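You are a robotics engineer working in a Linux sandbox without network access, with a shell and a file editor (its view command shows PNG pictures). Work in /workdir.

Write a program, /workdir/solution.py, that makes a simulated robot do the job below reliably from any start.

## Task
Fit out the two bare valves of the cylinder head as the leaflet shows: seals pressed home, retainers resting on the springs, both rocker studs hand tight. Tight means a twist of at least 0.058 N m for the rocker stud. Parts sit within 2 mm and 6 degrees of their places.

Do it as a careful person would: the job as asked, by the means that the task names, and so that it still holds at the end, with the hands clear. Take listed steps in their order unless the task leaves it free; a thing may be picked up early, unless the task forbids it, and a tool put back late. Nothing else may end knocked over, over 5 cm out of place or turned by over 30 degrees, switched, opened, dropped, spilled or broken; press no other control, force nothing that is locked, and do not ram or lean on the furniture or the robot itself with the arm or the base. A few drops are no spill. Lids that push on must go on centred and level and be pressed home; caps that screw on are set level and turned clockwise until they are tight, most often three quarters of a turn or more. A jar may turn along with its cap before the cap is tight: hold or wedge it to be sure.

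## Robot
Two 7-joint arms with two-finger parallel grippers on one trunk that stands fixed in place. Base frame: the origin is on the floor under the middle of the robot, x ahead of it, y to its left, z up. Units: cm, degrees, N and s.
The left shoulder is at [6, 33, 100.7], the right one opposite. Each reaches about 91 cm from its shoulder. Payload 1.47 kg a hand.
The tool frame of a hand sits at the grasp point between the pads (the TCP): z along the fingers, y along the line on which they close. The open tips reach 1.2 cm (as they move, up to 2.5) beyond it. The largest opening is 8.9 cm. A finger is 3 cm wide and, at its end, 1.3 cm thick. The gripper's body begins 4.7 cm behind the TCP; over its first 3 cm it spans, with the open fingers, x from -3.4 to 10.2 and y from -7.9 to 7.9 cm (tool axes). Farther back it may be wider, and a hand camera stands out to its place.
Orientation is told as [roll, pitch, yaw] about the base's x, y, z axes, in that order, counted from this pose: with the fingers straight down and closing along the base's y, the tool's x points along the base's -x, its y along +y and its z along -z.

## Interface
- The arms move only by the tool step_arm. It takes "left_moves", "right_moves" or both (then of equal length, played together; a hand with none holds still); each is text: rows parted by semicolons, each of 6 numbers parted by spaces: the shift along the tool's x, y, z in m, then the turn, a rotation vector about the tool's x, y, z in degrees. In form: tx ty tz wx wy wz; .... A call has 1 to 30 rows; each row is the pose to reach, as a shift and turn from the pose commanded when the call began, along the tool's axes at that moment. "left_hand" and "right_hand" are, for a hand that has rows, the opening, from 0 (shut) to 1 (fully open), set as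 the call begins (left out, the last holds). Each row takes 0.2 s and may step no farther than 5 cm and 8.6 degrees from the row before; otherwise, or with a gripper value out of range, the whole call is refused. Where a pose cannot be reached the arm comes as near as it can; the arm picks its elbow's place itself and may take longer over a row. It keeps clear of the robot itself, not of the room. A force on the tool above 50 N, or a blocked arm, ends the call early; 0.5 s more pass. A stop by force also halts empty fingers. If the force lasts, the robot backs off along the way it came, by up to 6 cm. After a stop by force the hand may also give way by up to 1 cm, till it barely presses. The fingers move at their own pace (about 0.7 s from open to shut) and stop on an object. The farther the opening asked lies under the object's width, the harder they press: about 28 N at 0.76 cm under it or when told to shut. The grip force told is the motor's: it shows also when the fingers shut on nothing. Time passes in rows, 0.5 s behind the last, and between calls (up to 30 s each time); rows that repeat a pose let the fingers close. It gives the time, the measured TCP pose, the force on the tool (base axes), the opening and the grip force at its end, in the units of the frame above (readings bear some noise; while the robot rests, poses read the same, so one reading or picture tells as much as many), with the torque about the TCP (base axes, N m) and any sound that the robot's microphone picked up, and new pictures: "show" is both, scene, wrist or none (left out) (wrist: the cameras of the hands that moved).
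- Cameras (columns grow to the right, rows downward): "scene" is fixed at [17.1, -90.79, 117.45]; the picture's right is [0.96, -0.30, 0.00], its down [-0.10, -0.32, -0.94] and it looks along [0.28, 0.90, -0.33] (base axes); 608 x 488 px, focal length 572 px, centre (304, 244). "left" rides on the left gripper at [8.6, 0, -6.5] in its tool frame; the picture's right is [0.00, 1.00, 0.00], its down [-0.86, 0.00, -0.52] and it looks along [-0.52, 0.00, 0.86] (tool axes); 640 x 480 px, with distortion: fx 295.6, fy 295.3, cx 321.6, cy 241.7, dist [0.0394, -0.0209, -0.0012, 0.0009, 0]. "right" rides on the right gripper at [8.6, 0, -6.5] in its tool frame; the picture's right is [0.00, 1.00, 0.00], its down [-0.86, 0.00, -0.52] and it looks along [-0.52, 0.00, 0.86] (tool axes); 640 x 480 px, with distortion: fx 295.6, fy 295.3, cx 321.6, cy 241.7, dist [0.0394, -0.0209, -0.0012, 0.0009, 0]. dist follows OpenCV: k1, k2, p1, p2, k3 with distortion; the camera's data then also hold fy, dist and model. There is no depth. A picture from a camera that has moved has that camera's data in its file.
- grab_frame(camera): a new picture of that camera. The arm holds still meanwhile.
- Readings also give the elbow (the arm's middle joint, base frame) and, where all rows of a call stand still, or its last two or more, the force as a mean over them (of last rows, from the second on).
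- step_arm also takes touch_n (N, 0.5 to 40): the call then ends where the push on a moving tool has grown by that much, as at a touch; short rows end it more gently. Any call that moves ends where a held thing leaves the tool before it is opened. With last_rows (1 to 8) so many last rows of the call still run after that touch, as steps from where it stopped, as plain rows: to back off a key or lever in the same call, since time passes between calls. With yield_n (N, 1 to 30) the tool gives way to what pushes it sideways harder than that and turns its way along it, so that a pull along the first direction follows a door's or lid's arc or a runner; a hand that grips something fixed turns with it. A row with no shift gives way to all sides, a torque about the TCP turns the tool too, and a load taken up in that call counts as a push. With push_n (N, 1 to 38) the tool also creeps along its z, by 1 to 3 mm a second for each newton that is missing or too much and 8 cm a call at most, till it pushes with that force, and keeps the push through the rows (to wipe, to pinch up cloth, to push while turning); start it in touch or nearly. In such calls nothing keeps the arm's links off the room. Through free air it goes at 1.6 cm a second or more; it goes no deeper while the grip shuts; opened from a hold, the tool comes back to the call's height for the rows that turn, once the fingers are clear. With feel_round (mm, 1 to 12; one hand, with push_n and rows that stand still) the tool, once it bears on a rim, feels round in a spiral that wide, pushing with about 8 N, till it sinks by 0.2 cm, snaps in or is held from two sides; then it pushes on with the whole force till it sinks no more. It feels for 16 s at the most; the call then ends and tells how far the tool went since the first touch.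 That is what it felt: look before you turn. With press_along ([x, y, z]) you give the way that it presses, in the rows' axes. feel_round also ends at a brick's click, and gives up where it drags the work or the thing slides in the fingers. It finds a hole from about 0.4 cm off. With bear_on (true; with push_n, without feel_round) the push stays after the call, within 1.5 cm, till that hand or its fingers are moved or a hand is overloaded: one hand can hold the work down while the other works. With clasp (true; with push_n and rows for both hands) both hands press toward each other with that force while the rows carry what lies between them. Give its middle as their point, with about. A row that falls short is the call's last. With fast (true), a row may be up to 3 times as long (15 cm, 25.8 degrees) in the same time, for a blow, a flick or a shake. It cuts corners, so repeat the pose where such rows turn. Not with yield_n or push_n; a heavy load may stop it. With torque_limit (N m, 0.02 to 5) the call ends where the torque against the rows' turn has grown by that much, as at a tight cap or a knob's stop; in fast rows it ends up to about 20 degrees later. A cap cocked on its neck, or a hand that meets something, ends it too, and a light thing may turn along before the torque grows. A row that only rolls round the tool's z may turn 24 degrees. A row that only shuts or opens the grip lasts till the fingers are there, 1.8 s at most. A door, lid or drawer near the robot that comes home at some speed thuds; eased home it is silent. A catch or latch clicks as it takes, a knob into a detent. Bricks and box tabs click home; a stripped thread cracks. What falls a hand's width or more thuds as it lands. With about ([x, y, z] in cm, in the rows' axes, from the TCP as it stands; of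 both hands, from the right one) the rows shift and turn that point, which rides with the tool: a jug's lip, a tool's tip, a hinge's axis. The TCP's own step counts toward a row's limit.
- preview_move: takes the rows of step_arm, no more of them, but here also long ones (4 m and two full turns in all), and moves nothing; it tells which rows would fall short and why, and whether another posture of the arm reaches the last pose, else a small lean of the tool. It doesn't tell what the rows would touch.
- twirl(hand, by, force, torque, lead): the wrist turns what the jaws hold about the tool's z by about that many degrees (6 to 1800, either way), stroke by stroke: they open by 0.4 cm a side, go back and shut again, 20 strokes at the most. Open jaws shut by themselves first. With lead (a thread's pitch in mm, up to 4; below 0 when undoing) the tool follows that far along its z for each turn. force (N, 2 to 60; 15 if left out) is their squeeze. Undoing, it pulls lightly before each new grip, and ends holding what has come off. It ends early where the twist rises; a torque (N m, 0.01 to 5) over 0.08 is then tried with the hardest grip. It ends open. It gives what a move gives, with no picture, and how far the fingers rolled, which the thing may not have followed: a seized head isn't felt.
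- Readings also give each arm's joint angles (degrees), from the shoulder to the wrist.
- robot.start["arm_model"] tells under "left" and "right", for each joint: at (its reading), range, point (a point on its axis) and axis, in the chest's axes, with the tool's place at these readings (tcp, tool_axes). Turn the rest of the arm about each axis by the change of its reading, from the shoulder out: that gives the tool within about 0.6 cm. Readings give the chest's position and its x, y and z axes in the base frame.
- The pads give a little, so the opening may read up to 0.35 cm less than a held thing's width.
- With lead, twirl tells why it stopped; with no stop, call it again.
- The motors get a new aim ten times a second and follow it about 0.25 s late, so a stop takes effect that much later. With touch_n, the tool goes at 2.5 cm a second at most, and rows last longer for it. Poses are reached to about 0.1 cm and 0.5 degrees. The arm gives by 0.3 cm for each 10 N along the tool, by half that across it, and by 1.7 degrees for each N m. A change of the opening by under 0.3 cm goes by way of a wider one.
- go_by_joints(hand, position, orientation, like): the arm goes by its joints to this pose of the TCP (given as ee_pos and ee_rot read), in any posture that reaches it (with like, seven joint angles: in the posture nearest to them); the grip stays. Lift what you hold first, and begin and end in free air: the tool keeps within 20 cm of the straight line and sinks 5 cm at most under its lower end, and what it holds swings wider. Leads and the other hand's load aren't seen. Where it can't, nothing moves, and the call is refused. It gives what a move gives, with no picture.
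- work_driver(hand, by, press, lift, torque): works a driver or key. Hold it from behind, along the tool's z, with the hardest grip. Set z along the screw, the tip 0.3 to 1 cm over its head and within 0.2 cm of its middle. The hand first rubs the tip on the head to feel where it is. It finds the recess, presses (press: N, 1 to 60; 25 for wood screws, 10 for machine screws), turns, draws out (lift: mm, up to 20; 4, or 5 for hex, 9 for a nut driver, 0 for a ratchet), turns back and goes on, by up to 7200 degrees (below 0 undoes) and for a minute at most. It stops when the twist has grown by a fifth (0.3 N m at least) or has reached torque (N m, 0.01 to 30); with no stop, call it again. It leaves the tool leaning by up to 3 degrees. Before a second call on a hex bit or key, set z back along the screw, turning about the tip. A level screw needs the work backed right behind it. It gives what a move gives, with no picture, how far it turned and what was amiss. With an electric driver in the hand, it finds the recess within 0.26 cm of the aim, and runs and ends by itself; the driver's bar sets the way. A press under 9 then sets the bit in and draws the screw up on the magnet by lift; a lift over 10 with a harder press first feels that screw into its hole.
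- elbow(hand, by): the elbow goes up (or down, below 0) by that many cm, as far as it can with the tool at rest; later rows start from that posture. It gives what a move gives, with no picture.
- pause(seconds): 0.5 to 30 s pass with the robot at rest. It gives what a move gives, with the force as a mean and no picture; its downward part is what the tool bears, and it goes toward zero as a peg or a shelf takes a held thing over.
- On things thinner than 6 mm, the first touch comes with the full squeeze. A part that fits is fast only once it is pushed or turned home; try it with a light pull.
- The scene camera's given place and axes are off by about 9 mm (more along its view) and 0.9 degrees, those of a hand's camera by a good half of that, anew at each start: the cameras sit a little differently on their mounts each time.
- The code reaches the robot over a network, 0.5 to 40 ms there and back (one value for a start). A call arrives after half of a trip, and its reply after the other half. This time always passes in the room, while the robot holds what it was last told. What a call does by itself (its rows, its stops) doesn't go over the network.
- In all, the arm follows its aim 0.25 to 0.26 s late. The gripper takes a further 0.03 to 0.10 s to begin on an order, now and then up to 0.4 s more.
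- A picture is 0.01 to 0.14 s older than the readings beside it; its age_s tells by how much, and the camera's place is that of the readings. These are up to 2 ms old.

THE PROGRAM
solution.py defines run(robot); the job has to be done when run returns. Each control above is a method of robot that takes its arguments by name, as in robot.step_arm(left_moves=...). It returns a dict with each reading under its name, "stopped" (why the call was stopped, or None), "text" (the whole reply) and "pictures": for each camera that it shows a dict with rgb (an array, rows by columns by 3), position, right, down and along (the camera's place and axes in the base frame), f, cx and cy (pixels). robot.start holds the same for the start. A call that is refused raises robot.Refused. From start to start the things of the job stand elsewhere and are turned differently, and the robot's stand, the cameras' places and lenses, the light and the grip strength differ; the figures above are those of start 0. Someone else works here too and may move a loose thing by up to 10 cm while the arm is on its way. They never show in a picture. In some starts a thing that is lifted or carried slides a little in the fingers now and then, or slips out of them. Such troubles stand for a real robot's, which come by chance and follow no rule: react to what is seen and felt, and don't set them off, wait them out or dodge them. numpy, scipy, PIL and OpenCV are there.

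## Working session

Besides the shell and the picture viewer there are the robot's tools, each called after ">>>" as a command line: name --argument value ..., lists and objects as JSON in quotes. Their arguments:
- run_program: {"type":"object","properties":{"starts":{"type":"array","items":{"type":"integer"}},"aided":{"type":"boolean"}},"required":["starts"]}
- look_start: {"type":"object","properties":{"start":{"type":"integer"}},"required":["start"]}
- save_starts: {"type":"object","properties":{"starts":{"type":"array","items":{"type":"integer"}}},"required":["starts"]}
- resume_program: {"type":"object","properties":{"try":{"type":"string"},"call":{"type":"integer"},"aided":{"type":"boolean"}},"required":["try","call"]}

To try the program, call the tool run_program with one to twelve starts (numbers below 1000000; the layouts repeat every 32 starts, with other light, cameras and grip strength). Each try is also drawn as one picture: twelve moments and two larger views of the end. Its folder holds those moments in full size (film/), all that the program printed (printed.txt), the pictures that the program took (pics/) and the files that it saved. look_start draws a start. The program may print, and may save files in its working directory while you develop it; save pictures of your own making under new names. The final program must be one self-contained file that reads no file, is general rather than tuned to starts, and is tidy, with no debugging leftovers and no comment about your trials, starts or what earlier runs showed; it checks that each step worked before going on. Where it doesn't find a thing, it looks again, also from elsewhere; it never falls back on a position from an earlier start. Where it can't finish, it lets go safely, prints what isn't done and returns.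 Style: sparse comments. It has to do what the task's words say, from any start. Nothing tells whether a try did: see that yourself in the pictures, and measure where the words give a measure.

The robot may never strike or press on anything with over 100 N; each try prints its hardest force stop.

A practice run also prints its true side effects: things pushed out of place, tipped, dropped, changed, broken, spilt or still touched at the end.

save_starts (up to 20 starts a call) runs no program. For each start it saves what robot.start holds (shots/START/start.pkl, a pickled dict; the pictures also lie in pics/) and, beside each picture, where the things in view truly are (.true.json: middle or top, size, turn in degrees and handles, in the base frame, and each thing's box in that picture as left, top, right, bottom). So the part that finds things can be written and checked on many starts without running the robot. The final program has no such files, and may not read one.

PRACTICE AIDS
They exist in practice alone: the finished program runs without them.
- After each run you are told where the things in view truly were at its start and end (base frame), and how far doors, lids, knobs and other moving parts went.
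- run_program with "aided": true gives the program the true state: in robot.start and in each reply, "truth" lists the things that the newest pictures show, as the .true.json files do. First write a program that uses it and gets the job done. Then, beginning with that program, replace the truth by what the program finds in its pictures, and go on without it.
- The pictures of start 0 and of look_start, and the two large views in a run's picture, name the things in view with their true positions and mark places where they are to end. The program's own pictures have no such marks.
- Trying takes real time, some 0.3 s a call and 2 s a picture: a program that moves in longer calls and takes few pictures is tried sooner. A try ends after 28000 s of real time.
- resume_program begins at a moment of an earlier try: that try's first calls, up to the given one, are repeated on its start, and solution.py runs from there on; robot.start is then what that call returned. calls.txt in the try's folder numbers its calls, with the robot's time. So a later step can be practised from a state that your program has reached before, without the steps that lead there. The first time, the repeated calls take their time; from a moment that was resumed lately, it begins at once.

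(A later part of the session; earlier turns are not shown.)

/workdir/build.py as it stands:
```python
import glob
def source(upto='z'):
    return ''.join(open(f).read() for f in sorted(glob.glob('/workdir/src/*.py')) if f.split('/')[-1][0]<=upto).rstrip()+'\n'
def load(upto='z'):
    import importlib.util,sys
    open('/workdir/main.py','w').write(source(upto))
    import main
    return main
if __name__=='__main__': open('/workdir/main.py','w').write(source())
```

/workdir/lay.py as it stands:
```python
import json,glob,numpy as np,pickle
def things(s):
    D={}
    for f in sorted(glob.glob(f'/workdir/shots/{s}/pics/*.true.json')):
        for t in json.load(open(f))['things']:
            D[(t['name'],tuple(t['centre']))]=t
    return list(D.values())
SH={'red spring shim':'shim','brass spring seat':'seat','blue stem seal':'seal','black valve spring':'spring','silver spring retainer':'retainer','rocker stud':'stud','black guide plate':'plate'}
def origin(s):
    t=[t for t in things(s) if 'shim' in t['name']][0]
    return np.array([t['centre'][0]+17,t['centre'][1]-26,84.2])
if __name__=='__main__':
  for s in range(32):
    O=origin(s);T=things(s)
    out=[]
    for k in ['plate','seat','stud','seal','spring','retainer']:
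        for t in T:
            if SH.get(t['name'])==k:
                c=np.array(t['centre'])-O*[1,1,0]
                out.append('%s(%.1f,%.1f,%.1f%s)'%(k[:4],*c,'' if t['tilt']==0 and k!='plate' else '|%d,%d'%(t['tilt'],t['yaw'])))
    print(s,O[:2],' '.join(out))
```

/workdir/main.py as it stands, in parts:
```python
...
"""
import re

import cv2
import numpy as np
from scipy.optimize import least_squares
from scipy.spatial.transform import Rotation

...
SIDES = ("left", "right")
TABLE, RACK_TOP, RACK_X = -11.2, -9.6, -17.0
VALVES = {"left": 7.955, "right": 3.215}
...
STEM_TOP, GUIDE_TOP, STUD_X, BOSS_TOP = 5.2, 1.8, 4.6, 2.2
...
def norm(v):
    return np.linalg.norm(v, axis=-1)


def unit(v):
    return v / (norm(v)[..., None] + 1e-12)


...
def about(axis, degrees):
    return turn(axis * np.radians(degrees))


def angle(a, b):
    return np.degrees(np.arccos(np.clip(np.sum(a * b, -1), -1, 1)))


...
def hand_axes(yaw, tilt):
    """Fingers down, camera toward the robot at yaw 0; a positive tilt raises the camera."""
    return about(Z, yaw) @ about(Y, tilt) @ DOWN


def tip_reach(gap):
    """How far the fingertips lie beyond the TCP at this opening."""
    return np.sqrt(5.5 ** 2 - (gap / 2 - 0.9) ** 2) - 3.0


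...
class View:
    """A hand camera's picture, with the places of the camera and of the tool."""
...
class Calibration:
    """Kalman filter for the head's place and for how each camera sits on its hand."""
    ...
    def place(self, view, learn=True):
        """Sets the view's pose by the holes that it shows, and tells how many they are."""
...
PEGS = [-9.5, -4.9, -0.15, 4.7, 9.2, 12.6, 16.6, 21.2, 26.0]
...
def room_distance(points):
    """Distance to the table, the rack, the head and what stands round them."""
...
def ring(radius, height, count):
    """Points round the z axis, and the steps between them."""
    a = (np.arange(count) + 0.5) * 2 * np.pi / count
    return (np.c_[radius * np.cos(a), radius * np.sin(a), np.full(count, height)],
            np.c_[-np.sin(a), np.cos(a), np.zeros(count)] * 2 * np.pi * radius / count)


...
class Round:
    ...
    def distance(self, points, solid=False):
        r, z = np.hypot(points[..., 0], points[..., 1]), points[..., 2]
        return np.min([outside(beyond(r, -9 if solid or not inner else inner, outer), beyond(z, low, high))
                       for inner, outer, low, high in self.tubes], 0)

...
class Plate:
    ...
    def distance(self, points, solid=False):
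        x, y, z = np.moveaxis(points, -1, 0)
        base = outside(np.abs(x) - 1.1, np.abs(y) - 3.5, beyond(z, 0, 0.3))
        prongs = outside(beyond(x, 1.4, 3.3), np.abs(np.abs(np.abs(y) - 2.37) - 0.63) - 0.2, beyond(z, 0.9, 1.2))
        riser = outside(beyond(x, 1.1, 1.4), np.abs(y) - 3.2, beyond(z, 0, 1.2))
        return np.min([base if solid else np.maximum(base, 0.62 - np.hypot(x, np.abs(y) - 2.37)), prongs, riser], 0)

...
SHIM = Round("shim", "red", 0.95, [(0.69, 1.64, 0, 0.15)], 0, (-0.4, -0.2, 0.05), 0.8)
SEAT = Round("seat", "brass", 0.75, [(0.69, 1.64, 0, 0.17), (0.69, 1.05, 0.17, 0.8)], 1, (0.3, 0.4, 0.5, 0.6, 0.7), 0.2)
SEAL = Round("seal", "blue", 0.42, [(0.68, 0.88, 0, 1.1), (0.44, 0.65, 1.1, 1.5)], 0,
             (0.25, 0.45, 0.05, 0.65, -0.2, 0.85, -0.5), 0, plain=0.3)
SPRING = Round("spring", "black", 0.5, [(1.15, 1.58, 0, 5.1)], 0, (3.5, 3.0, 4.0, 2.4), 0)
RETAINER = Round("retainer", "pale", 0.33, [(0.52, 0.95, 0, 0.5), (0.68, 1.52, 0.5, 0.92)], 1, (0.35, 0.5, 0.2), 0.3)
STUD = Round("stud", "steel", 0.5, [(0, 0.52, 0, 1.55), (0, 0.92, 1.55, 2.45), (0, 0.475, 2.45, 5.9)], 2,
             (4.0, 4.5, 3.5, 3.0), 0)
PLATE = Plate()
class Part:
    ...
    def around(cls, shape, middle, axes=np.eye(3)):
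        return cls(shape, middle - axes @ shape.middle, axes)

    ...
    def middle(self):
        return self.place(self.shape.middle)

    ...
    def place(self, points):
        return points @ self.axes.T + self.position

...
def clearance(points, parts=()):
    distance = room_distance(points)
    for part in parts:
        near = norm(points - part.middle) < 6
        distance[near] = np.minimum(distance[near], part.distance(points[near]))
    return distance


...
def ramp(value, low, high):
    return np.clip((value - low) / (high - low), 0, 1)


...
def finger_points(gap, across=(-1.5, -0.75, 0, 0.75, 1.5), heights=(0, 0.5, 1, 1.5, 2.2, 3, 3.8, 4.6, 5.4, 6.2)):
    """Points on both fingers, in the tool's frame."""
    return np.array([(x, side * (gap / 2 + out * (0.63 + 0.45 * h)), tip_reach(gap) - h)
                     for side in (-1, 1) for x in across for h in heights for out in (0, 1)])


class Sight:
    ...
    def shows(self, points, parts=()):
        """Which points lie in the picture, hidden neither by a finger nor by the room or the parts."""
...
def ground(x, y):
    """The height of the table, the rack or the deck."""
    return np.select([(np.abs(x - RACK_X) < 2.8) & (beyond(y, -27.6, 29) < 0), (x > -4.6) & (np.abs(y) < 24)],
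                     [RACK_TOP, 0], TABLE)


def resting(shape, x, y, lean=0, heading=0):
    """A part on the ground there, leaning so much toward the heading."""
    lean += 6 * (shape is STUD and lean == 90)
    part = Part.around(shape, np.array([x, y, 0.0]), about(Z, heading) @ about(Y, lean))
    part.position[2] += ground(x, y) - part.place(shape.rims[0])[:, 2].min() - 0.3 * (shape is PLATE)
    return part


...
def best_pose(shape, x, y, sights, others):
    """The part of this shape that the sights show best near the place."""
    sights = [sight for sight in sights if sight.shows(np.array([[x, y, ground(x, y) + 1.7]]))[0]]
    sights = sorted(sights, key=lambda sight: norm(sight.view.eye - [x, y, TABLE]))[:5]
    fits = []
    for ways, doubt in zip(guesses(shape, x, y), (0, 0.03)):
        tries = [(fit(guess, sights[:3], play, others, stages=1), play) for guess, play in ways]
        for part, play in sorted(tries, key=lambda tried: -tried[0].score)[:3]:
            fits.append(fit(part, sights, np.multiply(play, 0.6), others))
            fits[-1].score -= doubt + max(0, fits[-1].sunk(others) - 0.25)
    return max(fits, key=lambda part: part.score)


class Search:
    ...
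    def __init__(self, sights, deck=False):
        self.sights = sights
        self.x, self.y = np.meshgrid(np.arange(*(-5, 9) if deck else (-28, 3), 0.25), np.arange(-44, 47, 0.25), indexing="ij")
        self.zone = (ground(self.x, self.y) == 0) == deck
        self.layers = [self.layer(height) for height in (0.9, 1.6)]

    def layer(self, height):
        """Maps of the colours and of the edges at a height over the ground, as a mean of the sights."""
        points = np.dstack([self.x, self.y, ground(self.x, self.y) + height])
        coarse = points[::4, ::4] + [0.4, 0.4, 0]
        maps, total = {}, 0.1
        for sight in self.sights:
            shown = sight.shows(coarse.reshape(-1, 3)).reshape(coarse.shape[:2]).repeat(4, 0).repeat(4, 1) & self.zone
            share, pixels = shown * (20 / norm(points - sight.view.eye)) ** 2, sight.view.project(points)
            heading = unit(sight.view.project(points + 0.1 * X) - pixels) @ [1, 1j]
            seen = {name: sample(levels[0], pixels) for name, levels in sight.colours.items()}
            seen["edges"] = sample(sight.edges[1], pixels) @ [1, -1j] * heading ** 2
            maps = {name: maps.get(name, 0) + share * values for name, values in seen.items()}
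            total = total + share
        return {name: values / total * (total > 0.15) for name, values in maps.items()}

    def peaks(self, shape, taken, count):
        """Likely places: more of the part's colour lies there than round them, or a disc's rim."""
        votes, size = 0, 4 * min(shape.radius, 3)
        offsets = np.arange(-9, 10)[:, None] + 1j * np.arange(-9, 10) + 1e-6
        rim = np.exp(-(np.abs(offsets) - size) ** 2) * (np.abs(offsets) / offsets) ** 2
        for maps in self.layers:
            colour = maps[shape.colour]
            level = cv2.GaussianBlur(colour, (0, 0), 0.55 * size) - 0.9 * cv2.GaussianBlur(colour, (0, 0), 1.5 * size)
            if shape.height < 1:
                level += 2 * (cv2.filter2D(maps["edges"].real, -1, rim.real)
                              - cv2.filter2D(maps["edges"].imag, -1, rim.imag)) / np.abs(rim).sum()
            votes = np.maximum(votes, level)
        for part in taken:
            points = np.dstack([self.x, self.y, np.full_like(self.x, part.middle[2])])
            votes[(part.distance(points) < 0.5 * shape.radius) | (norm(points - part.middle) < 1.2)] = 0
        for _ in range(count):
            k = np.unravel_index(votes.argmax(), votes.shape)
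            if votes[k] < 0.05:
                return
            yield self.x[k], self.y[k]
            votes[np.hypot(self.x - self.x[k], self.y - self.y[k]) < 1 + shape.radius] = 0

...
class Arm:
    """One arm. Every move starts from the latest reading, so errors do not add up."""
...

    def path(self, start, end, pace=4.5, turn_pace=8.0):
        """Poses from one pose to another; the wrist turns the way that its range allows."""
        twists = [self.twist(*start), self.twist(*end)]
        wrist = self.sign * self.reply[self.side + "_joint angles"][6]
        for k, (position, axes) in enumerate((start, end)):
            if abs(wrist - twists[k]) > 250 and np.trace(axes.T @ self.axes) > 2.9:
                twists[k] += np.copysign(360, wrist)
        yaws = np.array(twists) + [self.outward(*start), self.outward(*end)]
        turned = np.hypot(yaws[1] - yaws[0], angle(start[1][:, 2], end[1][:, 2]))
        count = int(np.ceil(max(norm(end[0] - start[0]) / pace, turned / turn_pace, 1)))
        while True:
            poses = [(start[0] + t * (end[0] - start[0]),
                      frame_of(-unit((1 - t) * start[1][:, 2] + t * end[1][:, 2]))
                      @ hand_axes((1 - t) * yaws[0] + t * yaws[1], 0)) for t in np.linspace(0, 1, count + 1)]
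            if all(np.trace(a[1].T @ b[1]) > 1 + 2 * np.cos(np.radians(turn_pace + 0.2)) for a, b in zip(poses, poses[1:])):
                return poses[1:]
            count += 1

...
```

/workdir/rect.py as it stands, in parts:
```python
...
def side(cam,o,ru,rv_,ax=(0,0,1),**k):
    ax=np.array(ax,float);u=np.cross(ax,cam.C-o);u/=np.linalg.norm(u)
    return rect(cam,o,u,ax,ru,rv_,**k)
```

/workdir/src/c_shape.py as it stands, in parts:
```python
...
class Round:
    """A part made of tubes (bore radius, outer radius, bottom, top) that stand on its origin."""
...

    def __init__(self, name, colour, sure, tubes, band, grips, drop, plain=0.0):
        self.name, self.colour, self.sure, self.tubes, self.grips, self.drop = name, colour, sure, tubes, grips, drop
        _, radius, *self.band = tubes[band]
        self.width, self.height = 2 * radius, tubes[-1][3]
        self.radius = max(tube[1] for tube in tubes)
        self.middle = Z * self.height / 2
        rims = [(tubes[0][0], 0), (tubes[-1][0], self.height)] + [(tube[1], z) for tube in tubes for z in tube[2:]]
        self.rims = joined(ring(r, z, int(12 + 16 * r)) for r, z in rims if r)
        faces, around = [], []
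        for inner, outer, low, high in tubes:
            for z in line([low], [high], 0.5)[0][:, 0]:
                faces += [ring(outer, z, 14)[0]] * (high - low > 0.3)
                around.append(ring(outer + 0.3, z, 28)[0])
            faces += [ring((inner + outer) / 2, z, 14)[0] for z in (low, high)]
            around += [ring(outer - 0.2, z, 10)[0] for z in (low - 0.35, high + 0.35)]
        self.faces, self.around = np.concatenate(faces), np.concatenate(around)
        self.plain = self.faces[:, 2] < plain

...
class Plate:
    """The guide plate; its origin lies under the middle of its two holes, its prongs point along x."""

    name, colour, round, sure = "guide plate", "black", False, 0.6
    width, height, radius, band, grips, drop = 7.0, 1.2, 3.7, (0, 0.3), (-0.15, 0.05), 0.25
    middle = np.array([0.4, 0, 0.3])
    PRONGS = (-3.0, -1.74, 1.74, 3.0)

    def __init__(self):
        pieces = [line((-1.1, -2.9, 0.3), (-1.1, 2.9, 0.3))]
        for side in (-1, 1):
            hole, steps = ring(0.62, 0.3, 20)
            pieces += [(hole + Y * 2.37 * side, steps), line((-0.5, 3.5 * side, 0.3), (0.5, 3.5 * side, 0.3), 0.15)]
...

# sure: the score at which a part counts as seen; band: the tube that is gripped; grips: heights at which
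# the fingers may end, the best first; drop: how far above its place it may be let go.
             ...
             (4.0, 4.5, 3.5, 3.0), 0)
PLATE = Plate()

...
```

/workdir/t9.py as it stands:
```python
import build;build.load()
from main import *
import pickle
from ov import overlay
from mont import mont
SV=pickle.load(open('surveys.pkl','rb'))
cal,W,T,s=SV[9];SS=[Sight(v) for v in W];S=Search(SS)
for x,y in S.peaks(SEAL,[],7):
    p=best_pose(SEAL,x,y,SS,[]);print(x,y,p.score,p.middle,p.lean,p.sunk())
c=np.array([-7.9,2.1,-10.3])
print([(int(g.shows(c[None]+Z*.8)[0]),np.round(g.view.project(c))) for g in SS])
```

```bash
cd /workdir; export OMP_NUM_THREADS=1 OPENBLAS_NUM_THREADS=1; python3 - <<'E'
p='src/d_see.py';s=open(p).read()
s=s.replace('''    sights = [sight for sight in sights if sight.shows(np.array([[x, y, ground(x, y) + 1.7]]))[0]]
''','''    spots = np.r_[ring(1, 0.8, 6)[0], ring(0.7, 1.7, 6)[0]] + [x, y, ground(x, y)]
    sights = [sight for sight in sights if sight.shows(spots).mean() > 0.3]
''')
s=s.replace('''        self.zone = (ground(self.x, self.y) == 0) == deck
''','''        floor = ground(self.x, self.y)
        roomy = (floor == RACK_TOP) | (room_distance(np.dstack([self.x, self.y, floor + 0.6])) > 0.3)
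        self.zone = roomy & ((floor == 0) == deck)
''')
s=s.replace(".repeat(4, 0).repeat(4, 1) & self.zone",".repeat(4, 0).repeat(4, 1)")
s=s.replace('''            share, pixels = shown * (20''','''            share, pixels = shown * self.zone * (20''')
s=s.replace("votes = np.maximum(votes, level)","votes = np.maximum(votes, level * self.zone)")
open(p,'w').write(s)
E
python3 t9.py | head -4
cat > src/f_plan.py <<'E'
# ---------------------------------------------------------------- planning

def box(*spans):
    """Points on the edges and the near face of a box on the hand; the last span counts back from the TCP."""
    grid = np.stack(np.meshgrid(*[np.linspace(a, b, 2 + int((b - a) / 1.6)) for a, b in spans]), -1).reshape(-1, 3)
    ends = (grid == grid.min(0)) | (grid == grid.max(0))
    return grid[(ends.sum(1) > 1) | (grid[:, 2] == spans[2][0])] * [1, 1, -1]


# The gripper's body, its knuckles, its plug, the camera with its stalk, and the wrist.
BODY = np.concatenate([box((-2.6, 3), (-5.2, 5.2), (4.7, 15)), box((-0.8, 0.8), (-8.7, 8.7), (4.3, 9)),
                       box((-5.5, -3.4), (-1.7, 1.7), (8, 12)), box((7.2, 10.2), (-1.3, 1.3), (6.1, 9.8)),
                       box((3, 11.1), (-1.3, 1.3), (8.2, 10)), ring(4.5, -16, 12)[0], ring(6, -22, 12)[0]])
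SPINS = np.array([about(Z, yaw) for yaw in range(0, 360, 10)])
TILTS = (0, 8, 16, 24, 32, 45, 58, 75, 90, 105, 122, 135, 148)
RISE = 6.0


def hand_room(position, axes, gap, parts, body=True):
    """How much room each point of the hand has beyond what it needs; the poses may be stacked."""
    points = finger_points(gap, np.linspace(-1.5, 1.5, 7))
    needs = 0.03 + 0.09 * (tip_reach(gap) - points[:, 2])
    if body:
        points, needs = np.r_[points, BODY], np.r_[needs, np.full(len(BODY), 0.6)]
    else:
        points, needs = points[needs < 0.15], needs[needs < 0.15]
    return clearance(position[..., None, :] + points @ np.swapaxes(axes, -1, -2), parts) - needs


def tightness(room):
    return np.inf if room.min() < 0 else 0.6 * np.exp(-room.min() / 0.3) + 0.02 * np.exp(-room / 0.4).sum() ** 0.7


class Grip:
    """How a part sits in the hand: the hand's tilt against the part's axis, and where the fingers end."""

    def __init__(self, shape, tilt, height, shift):
        self.axes = hand_axes(0, tilt)
        tip = Z * height + self.axes[:, 0] * shift
        self.position = tip - self.axes[:, 2] * tip_reach(shape.width)
        band = (Z * np.linspace(*shape.band, 40)[:, None] - tip) @ self.axes
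        depths = -band[(np.abs(band[:, 0]) < 1.4) & (band[:, 2] < 0), 2]
        length = shape.band[1] - shape.band[0]
        hold = min(len(depths) / 40 * length / min(length, 1.4), 1)
        fingers = self.position + finger_points(shape.width + 0.4, np.linspace(-1.5, 1.5, 13)) @ self.axes.T
        self.cost = np.inf
        if hold > 0.3 and shape.distance(fingers).min() > 0.1:
            self.cost = (4 * (1 - hold) + 3 * (1 - min(depths.max() / 0.5, 1)) + 0.4 * abs(shift)
                         + 0.15 * shape.grips.index(height) + min(abs(tilt), 45) / 60)

    @staticmethod
    @cache
    def all(shape):
        grips = [Grip(shape, tilt, height, shift) for tilt in sorted({*TILTS, *np.negative(TILTS)})
                 if abs(tilt) < 60 or shape.height > 1.3
                 for height in shape.grips for shift in (0, -0.5, 0.5, -1, 1)]
        return sorted((grip for grip in grips if grip.cost < np.inf), key=lambda grip: grip.cost)

    def pose(self, part, spin):
        axes = part.axes @ spin
        return part.position + axes @ self.position, axes @ self.axes


# Access: a way for one hand to be at a part; the way is the list of offsets by which it comes and goes.
Access = namedtuple("Access", "cost spin gap way")
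Carry = namedtuple("Carry", "cost arm part grip pick target place")


class Planner:
    """Finds the grips and the arms with which a part can be taken and put somewhere else."""

    def __init__(self, arms, others, active=None):
        self.arms, self.others, self.active, self.known = arms, others, active, {}

    def access(self, part, grip, arm, drop=None):
        """The best way for the arm to pick the part up or, given the drop that is allowed, to put it down."""
        key = part, grip, drop
        if key not in self.known:
            spins = SPINS if part.shape.round else SPINS[::18]
            positions, axes = grip.pose(part, spins)
            positions = positions + Z * (drop or 0)
            costs = (angle(axes[..., 2], -Z) / 45) ** 2
            costs[costs > 2.1] = np.inf
            free = costs < np.inf
            if free.any():
                room = hand_room(positions[free], axes[free], part.shape.width, self.others, body=False)
                costs[free] += np.where(room.min(1) < 0, np.inf, 0)
            self.known[key] = spins, positions, axes, costs, {}
        spins, positions, axes, costs, ways = self.known[key]
        costs = costs + arm.effort(positions, axes)
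        best = None
        for k in np.argsort(costs):
            if costs[k] >= (best.cost - 0.3 if best else np.inf):
                break
            if k not in ways:
                ways[k] = list(self.ways(part, positions[k], axes[k], drop is None))
            for cost, gap, way in ways[k]:
                cost += costs[k] + arm.effort(positions[k] + way[-1] + 1.5 * Z, axes[k])
                if cost < (best.cost if best else np.inf):
                    best = Access(cost, spins[k], gap, way)
        return best

    def ways(self, part, position, axes, picking):
        """Openings and ways in and out that leave the hand and the part room, with their costs."""
        back = -axes[:, 2]
        slants = [Z] + [back, unit(back - 0.5 * Z)] * bool(picking and back[2] < 0.97)
        body = part.place(part.shape.faces)
        for slant in slants:
            way = np.array([0 * Z, 0.3 * Z, 0.3 * Z + (RISE - 0.3) * slant])
            stops = np.r_[way[:1], np.linspace(way[1], way[2], 6), way[2] + np.outer([2, 4.5, 8, 12], Z)]
            if picking:
                room = clearance(body + stops[:, None], self.others).min(1)
                if room[1:].min() < min(room[0], 0.15) - 0.05 or room[3:].min() < min(room[0] + 0.2, 0.15):
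                    continue
            for spare, cost in ((1.3, 0), (0.7, 0.6 if picking else 0.2)):
                gap = part.shape.width + spare
                cost += tightness(hand_room(position + stops, axes, gap, self.others)) + 0.3 * (slant is not Z)
                if cost < np.inf:
                    yield cost, gap, way

    def carries(self, part, targets, barred=()):
        """The best carry to any of the targets, each given with its drop and its extra cost."""
        best = None
        for grip in Grip.all(part.shape):
            if best and grip.cost > min(best.cost - 1.2, first + 1.5):
                break
            for arm in self.arms:
                pick = (grip, arm) not in barred and self.access(part, grip, arm)
                for target, drop, extra in targets if pick else ():
                    if place := self.access(target, grip, arm, drop):
                        cost = grip.cost + pick.cost + place.cost + extra + 0.3 * (arm is not self.active)
                        first = first if best else grip.cost
                        if cost < (best.cost if best else np.inf):
                            best = Carry(cost, arm, part, grip, pick, target, place)
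        return best

    def rests(self, shape):
        """Places on the open table where a part may be put down for a new grip."""
        spots = np.array([(-24, y, TABLE + 1) for y in range(-24, 25, 2)], float)
        room = np.min([norm(spots - part.middle) for part in self.others] + [np.full(len(spots), 9)], 0)
        room -= np.abs(spots[:, 1] - 5) / 30
        rests = []
        for _ in range(2):
            x, y, _ = spots[room.argmax()]
            room[np.abs(spots[:, 1] - y) < 10] = 0
            rests += [(resting(shape, x, y, 0, heading), 0.1, 0) for heading in ([0] if shape.round else [0, 90, 270])]
            rests += [(resting(shape, x, y, 90, heading), 0.7, 2) for heading in range(0, 360, 45) if shape.height > 1.3]
        return rests

    def route(self, part, targets, barred=()):
        """The first carry on the way to one of the targets: straight there, or by way of the table."""
        starts = [part]
        if part.shape in (SHIM, SPRING):
            starts = [p for p in (part, Part.around(part.shape, part.middle, part.axes @ about(X, 180))) if p.lean < 125]
        carries = [self.carries(start, targets, barred) for start in starts]
        for rest, drop, extra in () if any(carries) else self.rests(part.shape):
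            firsts = [self.carries(start, [(rest, drop, extra)], barred) for start in starts]
            if any(firsts) and (second := self.carries(rest, targets)):
                carries += [first._replace(cost=first.cost + second.cost) for first in firsts if first]
                if extra == 0 or len(carries) > 4:
                    break
        return min(filter(None, carries), key=lambda carry: carry.cost, default=None)


E
python3 - <<'E'
p='/workdir/src/a_base.py';s=open(p).read()
s=s.replace("import re\n","from collections import namedtuple\nfrom functools import cache\n").replace("from scipy.optimize import least_squares\n","")
open(p,'w').write(s)
p='/workdir/src/e_arm.py';s=open(p).read()
s=s.replace('''    def path(self''','''    def effort(self, position, axes):
        """Nil in the middle of the arm's range, endless beyond it."""
        stretch, twist = self.stretch(position, axes), np.abs(self.twist(position, axes))
        return np.where((stretch > 64) | (stretch < 19) | (twist > 140), np.inf,
                        ramp(stretch, 61, 64) ** 2 + ramp(-stretch, -27, -19) ** 2 + 0.5 * ramp(twist, 70, 140) ** 2)

    def path(self''')
open(p,'w').write(s)
E
cat > t10.py <<'E'
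import build;build.load()
from main import *
from lay import things,origin,SH
import pickle,sys,time,os,types
SHP=dict(shim=SHIM,plate=PLATE,seat=SEAT,stud=STUD,seal=SEAL,spring=SPRING,retainer=RETAINER)
def parts(s):
    if os.path.exists(f'v/det{s}.pkl') and len(d:=pickle.load(open(f'v/det{s}.pkl','rb')))==12:
        return [Part(SHP[n.split()[-1]],a,b) for n,a,b in d]
    out=[]
    for t in things(s):
        if t['name'] in SH:
            sh=SHP[SH[t['name']]];c=np.array(t['centre'])-origin(s)
            if sh is PLATE: ax=about(Z,t['yaw']+90);out.append(Part(sh,c-ax@[1.1,0,.6],ax));continue
            h=0 if t['tilt']>50 and c[0]>-17 else 180 if t['tilt']>50 else 90
            if s==26 and sh is SEAL: h=20
            if sh.height<1 and t['tilt']: h=-90 if min(PEGS,key=lambda y:abs(y-c[1]))>c[1] else 90
            out.append(Part.around(sh,c+[0,0,.03],about(Z,h)@about(Y,t['tilt'])))
    return out
def goals():
    L,R=VALVES.values();G=[(SHIM,0,L,0),(PLATE,STUD_X,(L+R)/2,BOSS_TOP),(SEAT,0,L,.15),(SEAT,0,R,0),(STUD,STUD_X,L,2.15),(STUD,STUD_X,R,2.15)]
    G+=[(sh,0,y,z+.15*(y==L and sh is not SEAL)) for sh,z in((SEAL,1.13),(SPRING,.17),(RETAINER,4.77)) for y in (L,R)]
    return [Part(g[0],g[1:]) for g in G]
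def desc(c):
    g=c.grip;tilt=np.degrees(np.arctan2(-g.axes[0,2],-g.axes[2,2]));tip=g.position+g.axes[:,2]*tip_reach(c.part.shape.width)
    a=g.pose(c.part,c.pick.spin);b=g.pose(c.target,c.place.spin)
    return '%s%s b%d e%.1f/%.1f c%.1f(%.1f,%.1f,%.1f) t%d'%(c.part.shape.name[:4],c.arm.side[0].upper(),tilt,tip[2],tip[0],c.cost,g.cost,c.pick.cost,c.place.cost,angle(a[1][:,2],-Z))
if __name__=='__main__':
  for s in map(int,sys.argv[1:]):
    st=pickle.load(open(f'shots/{s}/start.pkl','rb'));V=[View(st,k) for k in SIDES]
    cal=Calibration(np.r_[origin(s),0],V);rb=types.SimpleNamespace(start=st)
    arms=[Arm(rb,k,cal) for k in SIDES];loose=parts(s);fitted=[];out=[];t0=time.time()
    for goal in goals():
        sh=goal.shape;T=[(goal,sh.drop,0)]+[(Part(SEAL,goal.position+Z*3),0,4)]*(sh is SEAL)
        for k in range(5):
            c=None
            for p in sorted([p for p in loose if p.shape is sh],key=lambda p:(p.position[2]<0,p.lean>35)):
                t1=time.time()
                if c:=Planner(arms,[q for q in loose+fitted if q is not p]).route(p,T):break
            if not c: out.append('NONE '+sh.name);break
            loose.remove(p)
            if c.cost>3.5 or time.time()-t1>5 or c.target is not goal or len(sys.argv)<4: out.append(desc(c)+('' if c.target is goal else '->%s l%d'%(np.round(c.target.middle),c.target.lean))+' %.0fs'%(time.time()-t1))
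            if c.target is goal: break
            loose.append(c.target)
        fitted.append(Part(sh,goal.position-Z*1.1*(sh is STUD)))
    print(s,'%.0fs'%(time.time()-t0),' | '.join(out),flush=True)
E
python3 t10.py 1 10
```

```text
-21.75 3.25 1.0284355438050206 [-21.7141831    3.29272468 -10.42383432] 0.3024091105552531 -0.02206707000732422
-7.5 2.25 0.8313745605126275 [ -7.94464153   2.10408968 -10.30493612] 89.91910795330438 -0.035300254821777344
-9.25 17.25 0.36290771361309226 [-8.74537156 16.87438466 -9.9815374 ] 62.28997127583264 0.4713010787963867
-9.25 -18.5 0.3427519440403519 [ -8.65162699 -18.96310697 -10.05543602] 64.78700087812578 0.5805625915527344Traceback (most recent call last):
  File "/workdir/t10.py", line 31, in <module>
    arms=[Arm(rb,k,cal) for k in SIDES];loose=parts(s);fitted=[];out=[];t0=time.time()
          ~~~^^^^^^^^^^
  File "/workdir/main.py", line 704, in __init__
    self.base = np.array(robot.start["chest position"]) + robot.start["arm_model"][side]["point"][0]
                                                          ~~~~~~~~~~~^^^^^^^^^^^^^
KeyError: 'arm_model'
```

```bash
cd /workdir; export OMP_NUM_THREADS=1 OPENBLAS_NUM_THREADS=1; sed -i "s/V=\[View(st,k) for k in SIDES\]$/V=[View(st,k) for k in SIDES];st['arm_model']=pickle.load(open('runs\/011_start1\/arm_model.pkl','rb'))/" t10.py; python3 t10.py 1 10
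```

```text
1 48s shimR b8 e-0.4/0.0 c1.7(0.1,0.3,0.9) t7 15s | guidL b0 e-0.1/0.0 c1.3(0.3,0.5,0.2) t0 0s | seatR b0 e0.3/0.0 c2.1(0.9,0.3,0.6) t0 1s | seatR b0 e0.3/0.0 c2.1(0.9,0.1,0.8) t0 1s | studL b0 e4.0/0.0 c1.1(0.0,0.8,0.0) t0 1s | studL b8 e4.0/0.0 c1.1(0.1,0.6,0.0) t7 1s | sealR b0 e0.2/-1.0 c3.8(1.3,1.9,0.3) t0 26s | sealL b0 e0.2/0.0 c2.1(0.9,0.5,0.4) t0 1s | spriL b0 e3.5/0.0 c0.4(0.0,0.0,0.1) t0 1s | spriL b0 e3.5/0.0 c1.0(0.0,0.4,0.3) t0 0s | retaL b0 e0.4/0.0 c0.7(0.0,0.1,0.3) t0 0s | retaR b0 e0.4/0.0 c0.8(0.0,0.3,0.2) t0 0s
10 35s shimR b8 e-0.4/0.0 c1.6(0.1,0.2,0.9) t7 7s | guidR b16 e0.3/-1.0 c4.0(3.1,0.1,0.5) t15 2s | seatR b16 e0.7/-1.0 c4.3(3.0,0.3,0.7) t15 4s | seatR b0 e0.3/1.0 c2.6(1.3,0.1,0.9) t0 2s | studR b16 e4.0/0.0 c1.3(0.3,0.1,0.6) t15 0s | studR b16 e4.0/0.0 c1.3(0.3,0.6,0.2) t15 3s | sealR b8 e0.3/-0.5 c2.8(1.2,0.7,0.6) t7 10s | sealR b24 e0.9/-0.9 c4.5(2.5,1.0,0.7) t24 2s | spriR b8 e3.5/0.0 c0.8(0.1,0.0,0.3) t7 1s | spriR b8 e3.5/0.0 c0.7(0.1,0.0,0.2) t7 1s | retaR b8 e0.4/0.0 c1.3(0.1,0.2,0.7) t7 1s | retaR b8 e0.4/0.0 c1.2(0.1,0.5,0.3) t4 1s
```

```bash
cd /workdir; export OMP_NUM_THREADS=1 OPENBLAS_NUM_THREADS=1; sed -i 's/TILTS = (0, 8, 16, 24, 32,/TILTS = (0, 6, 12, 18, 25, 32,/; s/way\[-1\] + 1.5 \* Z/way[-1] + 0.5 * Z/' src/f_plan.py; sed -i 's/(-0.15, 0.05), 0.25/(-0.15, 0.05, -0.3), 0.45/' src/c_shape.py; sed -i 's/stretch > 64)/stretch > 64.2)/' src/e_arm.py; python3 build.py; (timeout 560 python3 t10.py 0 3 5 8 9 11 12 13 > o1.txt & timeout 560 python3 t10.py 15 16 17 23 24 26 31 30 > o2.txt; wait); cat o1.txt o2.txt
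```

```text
0 21s studL b-58 e3.6/-0.3 c5.6(2.0,1.4,1.9) t38 2s
3 12s studR b58 e3.6/0.3 c5.7(2.0,1.6,1.8) t38 2s
5 72s NONE seal | spriL b-32 e3.5/0.0 c3.6(0.5,2.0,0.7) t57 52s
8 35s NONE spring
9 120s spriL b-105 e2.5/0.1 c9.1(1.1,1.4,0.1) t14->[-24.   4. -10.] l90 73s | spriL b58 e3.5/0.0 c3.9(0.8,0.6,2.3) t32 39s
11 11s studR b-32 e4.0/-0.8 c6.6(3.1,2.6,0.6) t63 1s
12 45s NONE stud | sealL b-6 e0.4/-0.5 c4.0(2.0,1.2,0.4) t6 32s | NONE seal
13 65s shimR b0 e-0.4/0.5 c1.5(0.2,0.3,0.8) t1 7s | NONE stud | sealR b18 e0.6/-1.0 c3.3(1.6,0.7,0.7) t17 27s | sealR b-12 e0.4/0.5 c4.1(1.3,1.8,0.7) t12 26s
15 24s NONE seal
16 62s shimR b12 e-0.4/0.0 c1.8(0.2,0.4,0.9) t10 11s | seatR b6 e0.3/0.5 c4.4(2.6,0.1,1.4) t5 3s | seatR b0 e0.3/1.0 c3.8(1.3,0.3,1.8) t9 9s | sealL b12 e0.3/0.5 c4.2(2.1,1.1,0.6) t12 11s | sealR b6 e0.2/0.0 c2.5(1.0,0.7,0.6) t6 17s
17 13s NONE stud
23 45s studR b-32 e4.0/-0.8 c7.2(3.1,2.6,1.2) t63 4s | sealR b-90 e1.4/0.0 c16.0(5.9,1.7,0.0) t0->[-24.  12. -10.] l90 27s | sealR b-25 e-0.2/-0.9 c6.1(1.7,2.4,1.7) t65 8s
24 70s sealL b32 e0.9/-0.4 c7.8(4.3,2.4,0.8) t32 6s | sealR b-122 e0.0/0.5 c16.0(3.1,2.1,1.2) t57->[-24.   0. -10.] l90 52s | sealR b-32 e-0.3/-0.8 c7.3(2.2,2.9,1.8) t58 7s
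26 13s NONE seal
31 49s sealL b0 e0.2/0.0 c3.0(0.9,1.5,0.4) t0 6s | NONE seal | spriL b-58 e3.5/0.0 c4.6(0.8,1.2,2.4) t32 29s
30 79s shimL b12 e-0.4/0.0 c2.2(0.2,0.4,1.4) t11 13s | seatL b6 e0.3/0.5 c4.2(2.6,0.5,0.9) t8 6s | seatR b6 e0.3/1.0 c4.8(2.8,0.1,1.6) t5 3s | studL b18 e4.0/0.0 c1.3(0.3,0.3,0.4) t18 9s | sealL b6 e0.2/0.0 c2.8(1.0,0.7,0.8) t6 18s | NONE seal
```

```bash
cd /workdir; export OMP_NUM_THREADS=1 OPENBLAS_NUM_THREADS=1; cat > t11.py <<'E'
from t10 import *
np.set_printoptions(precision=1,suppress=True)
for s,name,k in [(5,'seal',0),(8,'spring',0),(12,'stud',0),(13,'stud',0),(15,'seal',0),(26,'seal',0),(31,'seal',1),(17,'stud',0)][int(sys.argv[1])::2]:
    st=pickle.load(open(f'shots/{s}/start.pkl','rb'));V=[View(st,k) for k in SIDES];st['arm_model']=pickle.load(open('runs/011_start1/arm_model.pkl','rb'))
    cal=Calibration(np.r_[origin(s),0],V);rb=types.SimpleNamespace(start=st)
    arms=[Arm(rb,k,cal) for k in SIDES];loose=parts(s)
    p=max([p for p in loose if p.shape is SHP[name]],key=lambda p:p.middle[0]+p.lean/10)
    later=dict(stud='seal spring retainer stud',seal='seal spring retainer',spring='spring retainer')[name].split()
    oth=[q for q in loose if q is not p and q.shape.name in later]
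    print(s,name,p.middle,p.axes[:,2]);R=[]
    for part in [p]+[Part.around(p.shape,p.middle,p.axes@about(X,180))]*(name=='spring'):
      for g in Grip.all(p.shape):
        P,A=g.pose(part,SPINS);ok=(angle(A[:,:,2],-Z)<65)&(np.minimum(arms[0].effort(P,A),arms[1].effort(P,A))<9)
        if not ok.any(): continue
        P,A=P[ok],A[ok];ok=hand_room(P,A,p.shape.width,oth,False).min(1)>0
        if not ok.any(): continue
        P,A=P[ok],A[ok]
        room=hand_room(P,A,p.shape.width+.7,oth);j=room.min(1).argmax();i=room[j].argmin()
        pts=np.r_[finger_points(p.shape.width+.7,np.linspace(-1.5,1.5,7)),BODY]
        R.append((room[j,i],g,P[j],A[j],pts[i],part))
    R.sort(key=lambda r:-min(r[0],.1)+.01*r[1].cost)
    for r,g,P,A,pt,part in R[:3]:
        tilt=np.degrees(np.arctan2(-g.axes[0,2],-g.axes[2,2]))
        print('  room %.2f b%d cost %.1f'%(r,tilt,g.cost),'fingers',A[:,2],'x',A[:,0],'pt',pt,P+A@pt,'ways',len(list(Planner(arms,oth).ways(part,P,A,True))))
E
(python3 t11.py 0 > o1.txt & python3 t11.py 1 > o2.txt; wait); cat o1.txt o2.txt
```

```text
5 seal [ -9.1   0.6 -10.4] [-0.  0.  1.]
  room -0.33 b-25 cost 3.8 fingers [ 0.4 -0.  -0.9] x [-0.9 -0.  -0.4] pt [-1.5  1.2 -2.9] [-10.    1.8  -5. ] ways 0
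  room -0.48 b-18 cost 3.8 fingers [ 0.3 -0.  -0.9] x [-0.9 -0.  -0.3] pt [-1.5  1.2 -2.9] [-9.8  1.8 -5.1] ways 0
  room -0.54 b-12 cost 3.8 fingers [ 0.2 -0.  -1. ] x [-1.  -0.  -0.2] pt [-1.5  1.2 -2.9] [-9.7  1.8 -5.1] ways 0
12 stud [-10.3   0.9 -10.3] [ 1.  -0.  -0.1]
15 seal [ -7.8   7.5 -10.1] [ 0.9 -0.   0.5]
  room -0.71 b-75 cost 6.3 fingers [ 0.2 -0.1 -1. ] x [-1.   0.  -0.2] pt [-1.5  4.7 -3.7] [-9.1 12.6 -4.5] ways 0
  room -0.91 b-75 cost 6.0 fingers [ 0.2 -0.1 -1. ] x [-1.   0.  -0.2] pt [-1.5  4.7 -3.7] [-8.9 12.6 -4.5] ways 0
  room -0.95 b-75 cost 4.5 fingers [ 0.2 -0.1 -1. ] x [-1.   0.  -0.2] pt [-1.5  4.7 -3.7] [-8.8 12.6 -4.6] ways 0
31 seal [-12.6 -17.2 -10.3] [ 0.9 -0.5  0. ]
  room -0.19 b122 cost 5.8 fingers [ 0.4 -0.4 -0.8] x [ 0.8 -0.4  0.5] pt [ 0.8 -8.7 -4.3] [-9.4 -7.8 -5.2] ways 0
  room -0.42 b-105 cost 6.8 fingers [ 0.2 -0.1 -1. ] x [-0.8  0.5 -0.3] pt [-0.8  8.7 -4.3] [-8.2 -9.7 -3.3] ways 0
  room -0.52 b135 cost 4.6 fingers [ 0.5 -0.6 -0.7] x [ 0.7 -0.1  0.7] pt [-2.6 -3.7 -4.7] [-15.5  -9.9  -7.9] ways 0
8 spring [-11.5   1.   -9.7] [1. 0. 0.]
  room 0.75 b-122 cost 0.8 fingers [ 0.5  0.  -0.8] x [-0.8  0.  -0.5] pt [ 1.5 -1.9  2.4] [-11.9  -0.9 -10.4] ways 0
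  room 0.75 b122 cost 0.8 fingers [ 0.5 -0.  -0.8] x [0.8 0.  0.5] pt [-1.5 -1.9  2.4] [-11.9   2.9 -10.4] ways 0
  room 0.48 b135 cost 0.8 fingers [ 0.7 -0.  -0.7] x [0.7 0.  0.7] pt [-1.5 -1.9  2.4] [-11.6   2.9 -10.7] ways 0
13 stud [-10.4   0.7 -10.3] [ 1.   0.  -0.1]
  room -1.40 b-105 cost 1.7 fingers [ 0.2  0.2 -1. ] x [-1.   0.  -0.2] pt [-1.5 -4.2 -3.7] [-8.2 -4.4 -4.9] ways 0
  room -1.45 b-105 cost 3.8 fingers [ 0.2  0.2 -1. ] x [-1.   0.  -0.2] pt [-1.5 -4.2 -3.7] [-8.2 -4.4 -4.8] ways 0
  room -1.48 b105 cost 1.7 fingers [ 0.2 -0.  -1. ] x [1.  0.  0.2] pt [ 1.5  3.9 -2.9] [-8.1 -3.  -4.9] ways 0
26 seal [ -7.9   2.1 -10.3] [0.9 0.3 0. ]
  room -1.51 b-90 cost 7.3 fingers [ 0.2 -0.5 -0.9] x [-0.9 -0.3 -0. ] pt [-1.5 -3.6 -1.3] [-7.7  0.9 -5.2] ways 0
  room -2.23 b-90 cost 7.0 fingers [-0.  0. -1.] x [-0.9 -0.3  0. ] pt [-1.  -4.3 -2.9] [-7.1 -2.2 -4.9] ways 0
  room -2.27 b90 cost 7.0 fingers [ 0. -0. -1.] x [0.9 0.3 0. ] pt [ 7.2 -1.3 -6.1] [-3.2  5.2 -1.7] ways 0
17 stud [-10.3   5.5 -10.4] [ 1.   0.  -0.1]
  room -0.42 b-122 cost 5.8 fingers [ 0.4 -0.3 -0.8] x [-0.9 -0.2 -0.4] pt [-1.  -2.8 -0.5] [-9.2  4.1 -6.1] ways 0
  room -0.53 b122 cost 5.8 fingers [ 0.4  0.1 -0.9] x [ 0.9 -0.1  0.4] pt [ 8.7  1.3 -6.1] [-4.8  2.1  1.1] ways 0
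  room -1.38 b-105 cost 1.7 fingers [ 0.2  0.  -1. ] x [-1.   0.  -0.2] pt [-1.5 -0.8 -2.9] [-8.1  4.7 -5. ] ways 0
```

```bash
cd /workdir; export OMP_NUM_THREADS=1 OPENBLAS_NUM_THREADS=1; python3 - <<'E'
p='src/c_shape.py';s=open(p).read()
s=s.replace('''    def __init__(self, name, colour, sure, tubes, band, grips, drop, plain=0.0):
        self.name, self.colour, self.sure, self.tubes, self.grips, self.drop = name, colour, sure, tubes, grips, drop
        _, radius, *self.band = tubes[band]
        self.width, self.height = 2 * radius, tubes[-1][3]
        self.radius = max(tube[1] for tube in tubes)
''','''    def __init__(self, name, colour, sure, tubes, holds, drop=0.0, plain=0.0):
        self.name, self.colour, self.sure, self.tubes, self.drop = name, colour, sure, tubes, drop
        self.holds = [(height, 2 * outer, low, high) for height in holds for _, outer, low, high in tubes if low < height < high]
        self.radius, self.height = max(tube[1] for tube in tubes), tubes[-1][3]
''')
s=s.replace('''    width, height, radius, band, grips, drop = 7.0, 1.2, 3.7, (0, 0.3), (-0.15, 0.05, -0.3), 0.45
''','''    height, radius, holds, drop = 1.2, 3.7, [(0.15, 7.0, 0, 0.3)], 0.45
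''')
a=s.index('# sure: the');b=s.index('PLATE = Plate()')
s=s[:a]+'''# sure: the score at which a part counts as seen; holds: the heights at which it may be gripped, the best
# first; drop: how far above its place it may be let go; plain: the height below which it lacks its colour.
SHIM = Round("shim", "red", 0.95, [(0.69, 1.64, 0, 0.15)], [0.07], drop=0.8)
SEAT = Round("seat", "brass", 0.75, [(0.69, 1.64, 0, 0.17), (0.69, 1.05, 0.17, 0.8)], [0.6], drop=0.2)
SEAL = Round("seal", "blue", 0.45, [(0.68, 0.88, 0, 1.1), (0.44, 0.65, 1.1, 1.5)], [0.65], plain=0.3)
SPRING = Round("spring", "black", 0.5, [(1.15, 1.58, 0, 5.1)], [4.3, 3.2])
RETAINER = Round("retainer", "pale", 0.33, [(0.52, 0.95, 0, 0.5), (0.68, 1.52, 0.5, 0.92)], [0.7], drop=0.3)
STUD = Round("stud", "steel", 0.5, [(0, 0.52, 0, 1.55), (0, 0.92, 1.55, 2.45), (0, 0.475, 2.45, 5.9)], [5.0, 4.0, 2.0])
'''+s[b:]
open(p,'w').write(s)
p='src/f_plan.py';s=open(p).read()
a=s.index('class Grip');b=s.index('    def pose(self, part, spin)')
s=s[:a]+'''class Grip:
    """How a part sits in the hand: the tilt between their axes, and where on the pads its hold lies."""

    def __init__(self, shape, hold, tilt, depth, shift):
        height, self.width, low, high = hold
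        self.tilt, self.axes = tilt, hand_axes(0, tilt)
        tip = Z * height + self.axes @ [shift, 0, depth]
        self.position = tip - self.axes[:, 2] * tip_reach(self.width)
        band = (Z * np.linspace(low, high, 40)[:, None] - tip) @ self.axes
        depths = -band[(np.abs(band[:, 0]) < 1.4) & (band[:, 2] < 0), 2]
        share = min(len(depths) / 40 * (high - low) / min(high - low, 1.4), 1)
        fingers = self.position + finger_points(self.width + 0.4, np.linspace(-1.5, 1.5, 13)) @ self.axes.T
        self.cost = np.inf
        if share > 0.3 and shape.distance(fingers).min() > 0.1:
            self.cost = (4 * (1 - share) + 3 * (1 - min(depths.max() / 0.5, 1)) + 0.4 * abs(shift)
                         + 0.3 * shape.holds.index(hold) + min(abs(tilt), 45) / 60)

    @staticmethod
    @cache
    def all(shape):
        tilts = [tilt for tilt in sorted({*TILTS, *np.negative(TILTS)}) if abs(tilt) < 60 or shape.height > 1.3]
        grips = [Grip(shape, *way) for way in product(shape.holds, tilts, (0.03, 0.16, 0.3, 0.5, 0.9), (0, -0.5, 0.5, -1, 1))]
        return sorted((grip for grip in grips if grip.cost < np.inf), key=lambda grip: grip.cost)

'''+s[b:]
s=s.replace('''            free = costs < np.inf
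            if free.any():
                room = hand_room(positions[free], axes[free], part.shape.width, self.others, body=False)
                costs[free] += np.where(room.min(1) < 0, np.inf, 0)
''','''            for gap, body in ((grip.width, False), (grip.width + 0.7, True)):
                if (free := costs < np.inf).any():
                    room = hand_room(positions[free], axes[free], gap, self.others, body)
                    costs[free] += np.where(room.min(1) < 0, np.inf, 0)
''')
s=s.replace("list(self.ways(part, positions[k], axes[k], drop is None))","list(self.ways(part, grip, positions[k], axes[k], drop is None))")
a=s.index('    def ways(');b=s.index('    def carries')
s=s[:a]+'''    def ways(self, part, grip, position, axes, picking):
        """Openings and ways in and out that leave the hand and the part room, with their costs."""
        back = -axes[:, 2]
        slants = list(product((0.3, 2.2), (back, unit(back - 0.6 * Z)))) if picking and back[2] < 0.97 else []
        body = part.place(part.shape.faces)
        for lift, slant in [(0.3, Z)] + slants:
            way = np.array([0 * Z, lift * Z, lift * Z + (RISE - lift) * slant])
            stops = np.r_[np.linspace(way[0], way[1], 3)[:2], np.linspace(way[1], way[2], 6), way[2] + np.outer([2, 4.5, 8, 12], Z)]
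            if picking:
                room = clearance(body + stops[:, None], self.others).min(1)
                if room.min() < min(room[0], 0.15) - 0.05 or room[4:].min() < min(room[0] + 0.2, 0.15):
                    continue
            for spare, cost in ((1.3, 0), (0.7, 0.6 if picking else 0.2)):
                cost += tightness(hand_room(position + stops, axes, grip.width + spare, self.others)) + 0.3 * (slant is not Z)
                if cost < np.inf:
                    yield cost, grip.width + spare, way
                if cost < 0.6:
                    return

'''+s[b:]
open(p,'w').write(s)
p='src/a_base.py';s=open(p).read()
s=s.replace("from functools import cache\n","from functools import cache\nfrom itertools import product\n")
open(p,'w').write(s)
E
sed -i "s/tilt=np.degrees(np.arctan2(-g.axes\[0,2\],-g.axes\[2,2\]));tip=g.position+g.axes\[:,2\]\*tip_reach(c.part.shape.width)/tilt=g.tilt;tip=g.position+g.axes[:,2]*tip_reach(g.width)/" t10.py; sed -i 's/p.shape.width/g.width/g' t11.py
python3 build.py; (timeout 560 python3 t10.py 0 5 8 12 13 17 > o1.txt & timeout 560 python3 t10.py 15 26 31 30 24 23 > o2.txt; wait); cat o1.txt o2.txt
```

```text
0 29s studL b-32 e3.0/-0.6 c5.2(1.3,3.0,0.7) t64 9s | sealR b-12 e0.4/1.1 c3.4(1.1,1.5,0.5) t12 5s
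5 60s NONE seal | spriL b-45 e3.9/0.4 c3.7(0.8,1.5,1.1) t44 45s
8 42s NONE spring
12 77s studR b135 e2.9/0.5 c13.3(2.0,1.7,0.8) t39->[-24.  16. -10.] l96 48s | studR b-58 e3.6/-0.2 c6.6(2.0,2.2,2.1) t38 6s | sealL b-6 e0.3/-0.5 c3.9(1.6,1.5,0.5) t6 9s | NONE seal
13 81s studR b122 e2.6/0.0 c11.1(1.6,1.2,0.4) t26->[-24.  22. -10.] l96 39s | studL b-32 e3.0/-0.6 c5.6(1.3,3.0,1.0) t64 7s | sealR b18 e0.5/-1.1 c3.3(1.2,0.9,0.8) t17 18s | sealR b-6 e0.4/0.0 c4.3(1.4,1.9,0.6) t6 10s
17 53s studL b18 e4.4/0.3 c1.9(0.5,0.9,0.2) t18 5s | studR b122 e2.6/0.0 c11.0(1.6,1.2,0.4) t25->[-24.  18. -10.] l96 33s | studR b58 e3.6/0.2 c5.5(2.0,1.4,1.8) t38 7s
15 21s NONE seal
26 16s shimR b0 e-0.4/0.5 c1.5(0.2,0.3,0.7) t0 5s | NONE seal
31 39s NONE seal | spriL b-45 e3.2/0.0 c4.8(1.1,1.8,1.6) t45 23s
30 76s shimL b12 e-0.4/-0.1 c2.5(0.2,0.4,1.6) t11 20s | seatL b6 e0.4/0.5 c4.6(2.8,0.5,1.0) t8 6s | seatR b18 e0.8/-1.0 c4.9(3.3,0.3,1.1) t17 3s | sealL b12 e0.4/-1.1 c3.1(1.1,0.8,0.9) t12 23s | NONE seal
24 42s sealL b-32 e0.9/0.4 c8.1(3.5,3.2,1.1) t32 3s | sealL b-122 e-0.1/0.7 c15.6(1.8,2.1,1.1) t57->[-24.   0. -10.] l90 29s | sealL b58 e-0.5/0.1 c8.3(1.1,1.0,1.8) t32->[0. 3. 5.] l0 4s
23 34s studR b-32 e4.2/-0.7 c6.2(1.7,2.9,1.3) t63 7s | sealR b-105 e1.7/0.0 c12.8(2.6,1.8,0.2) t15->[-24.  12. -10.] l90 18s | sealR b-25 e-0.2/-0.7 c5.9(1.2,2.6,1.8) t65 3s
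```

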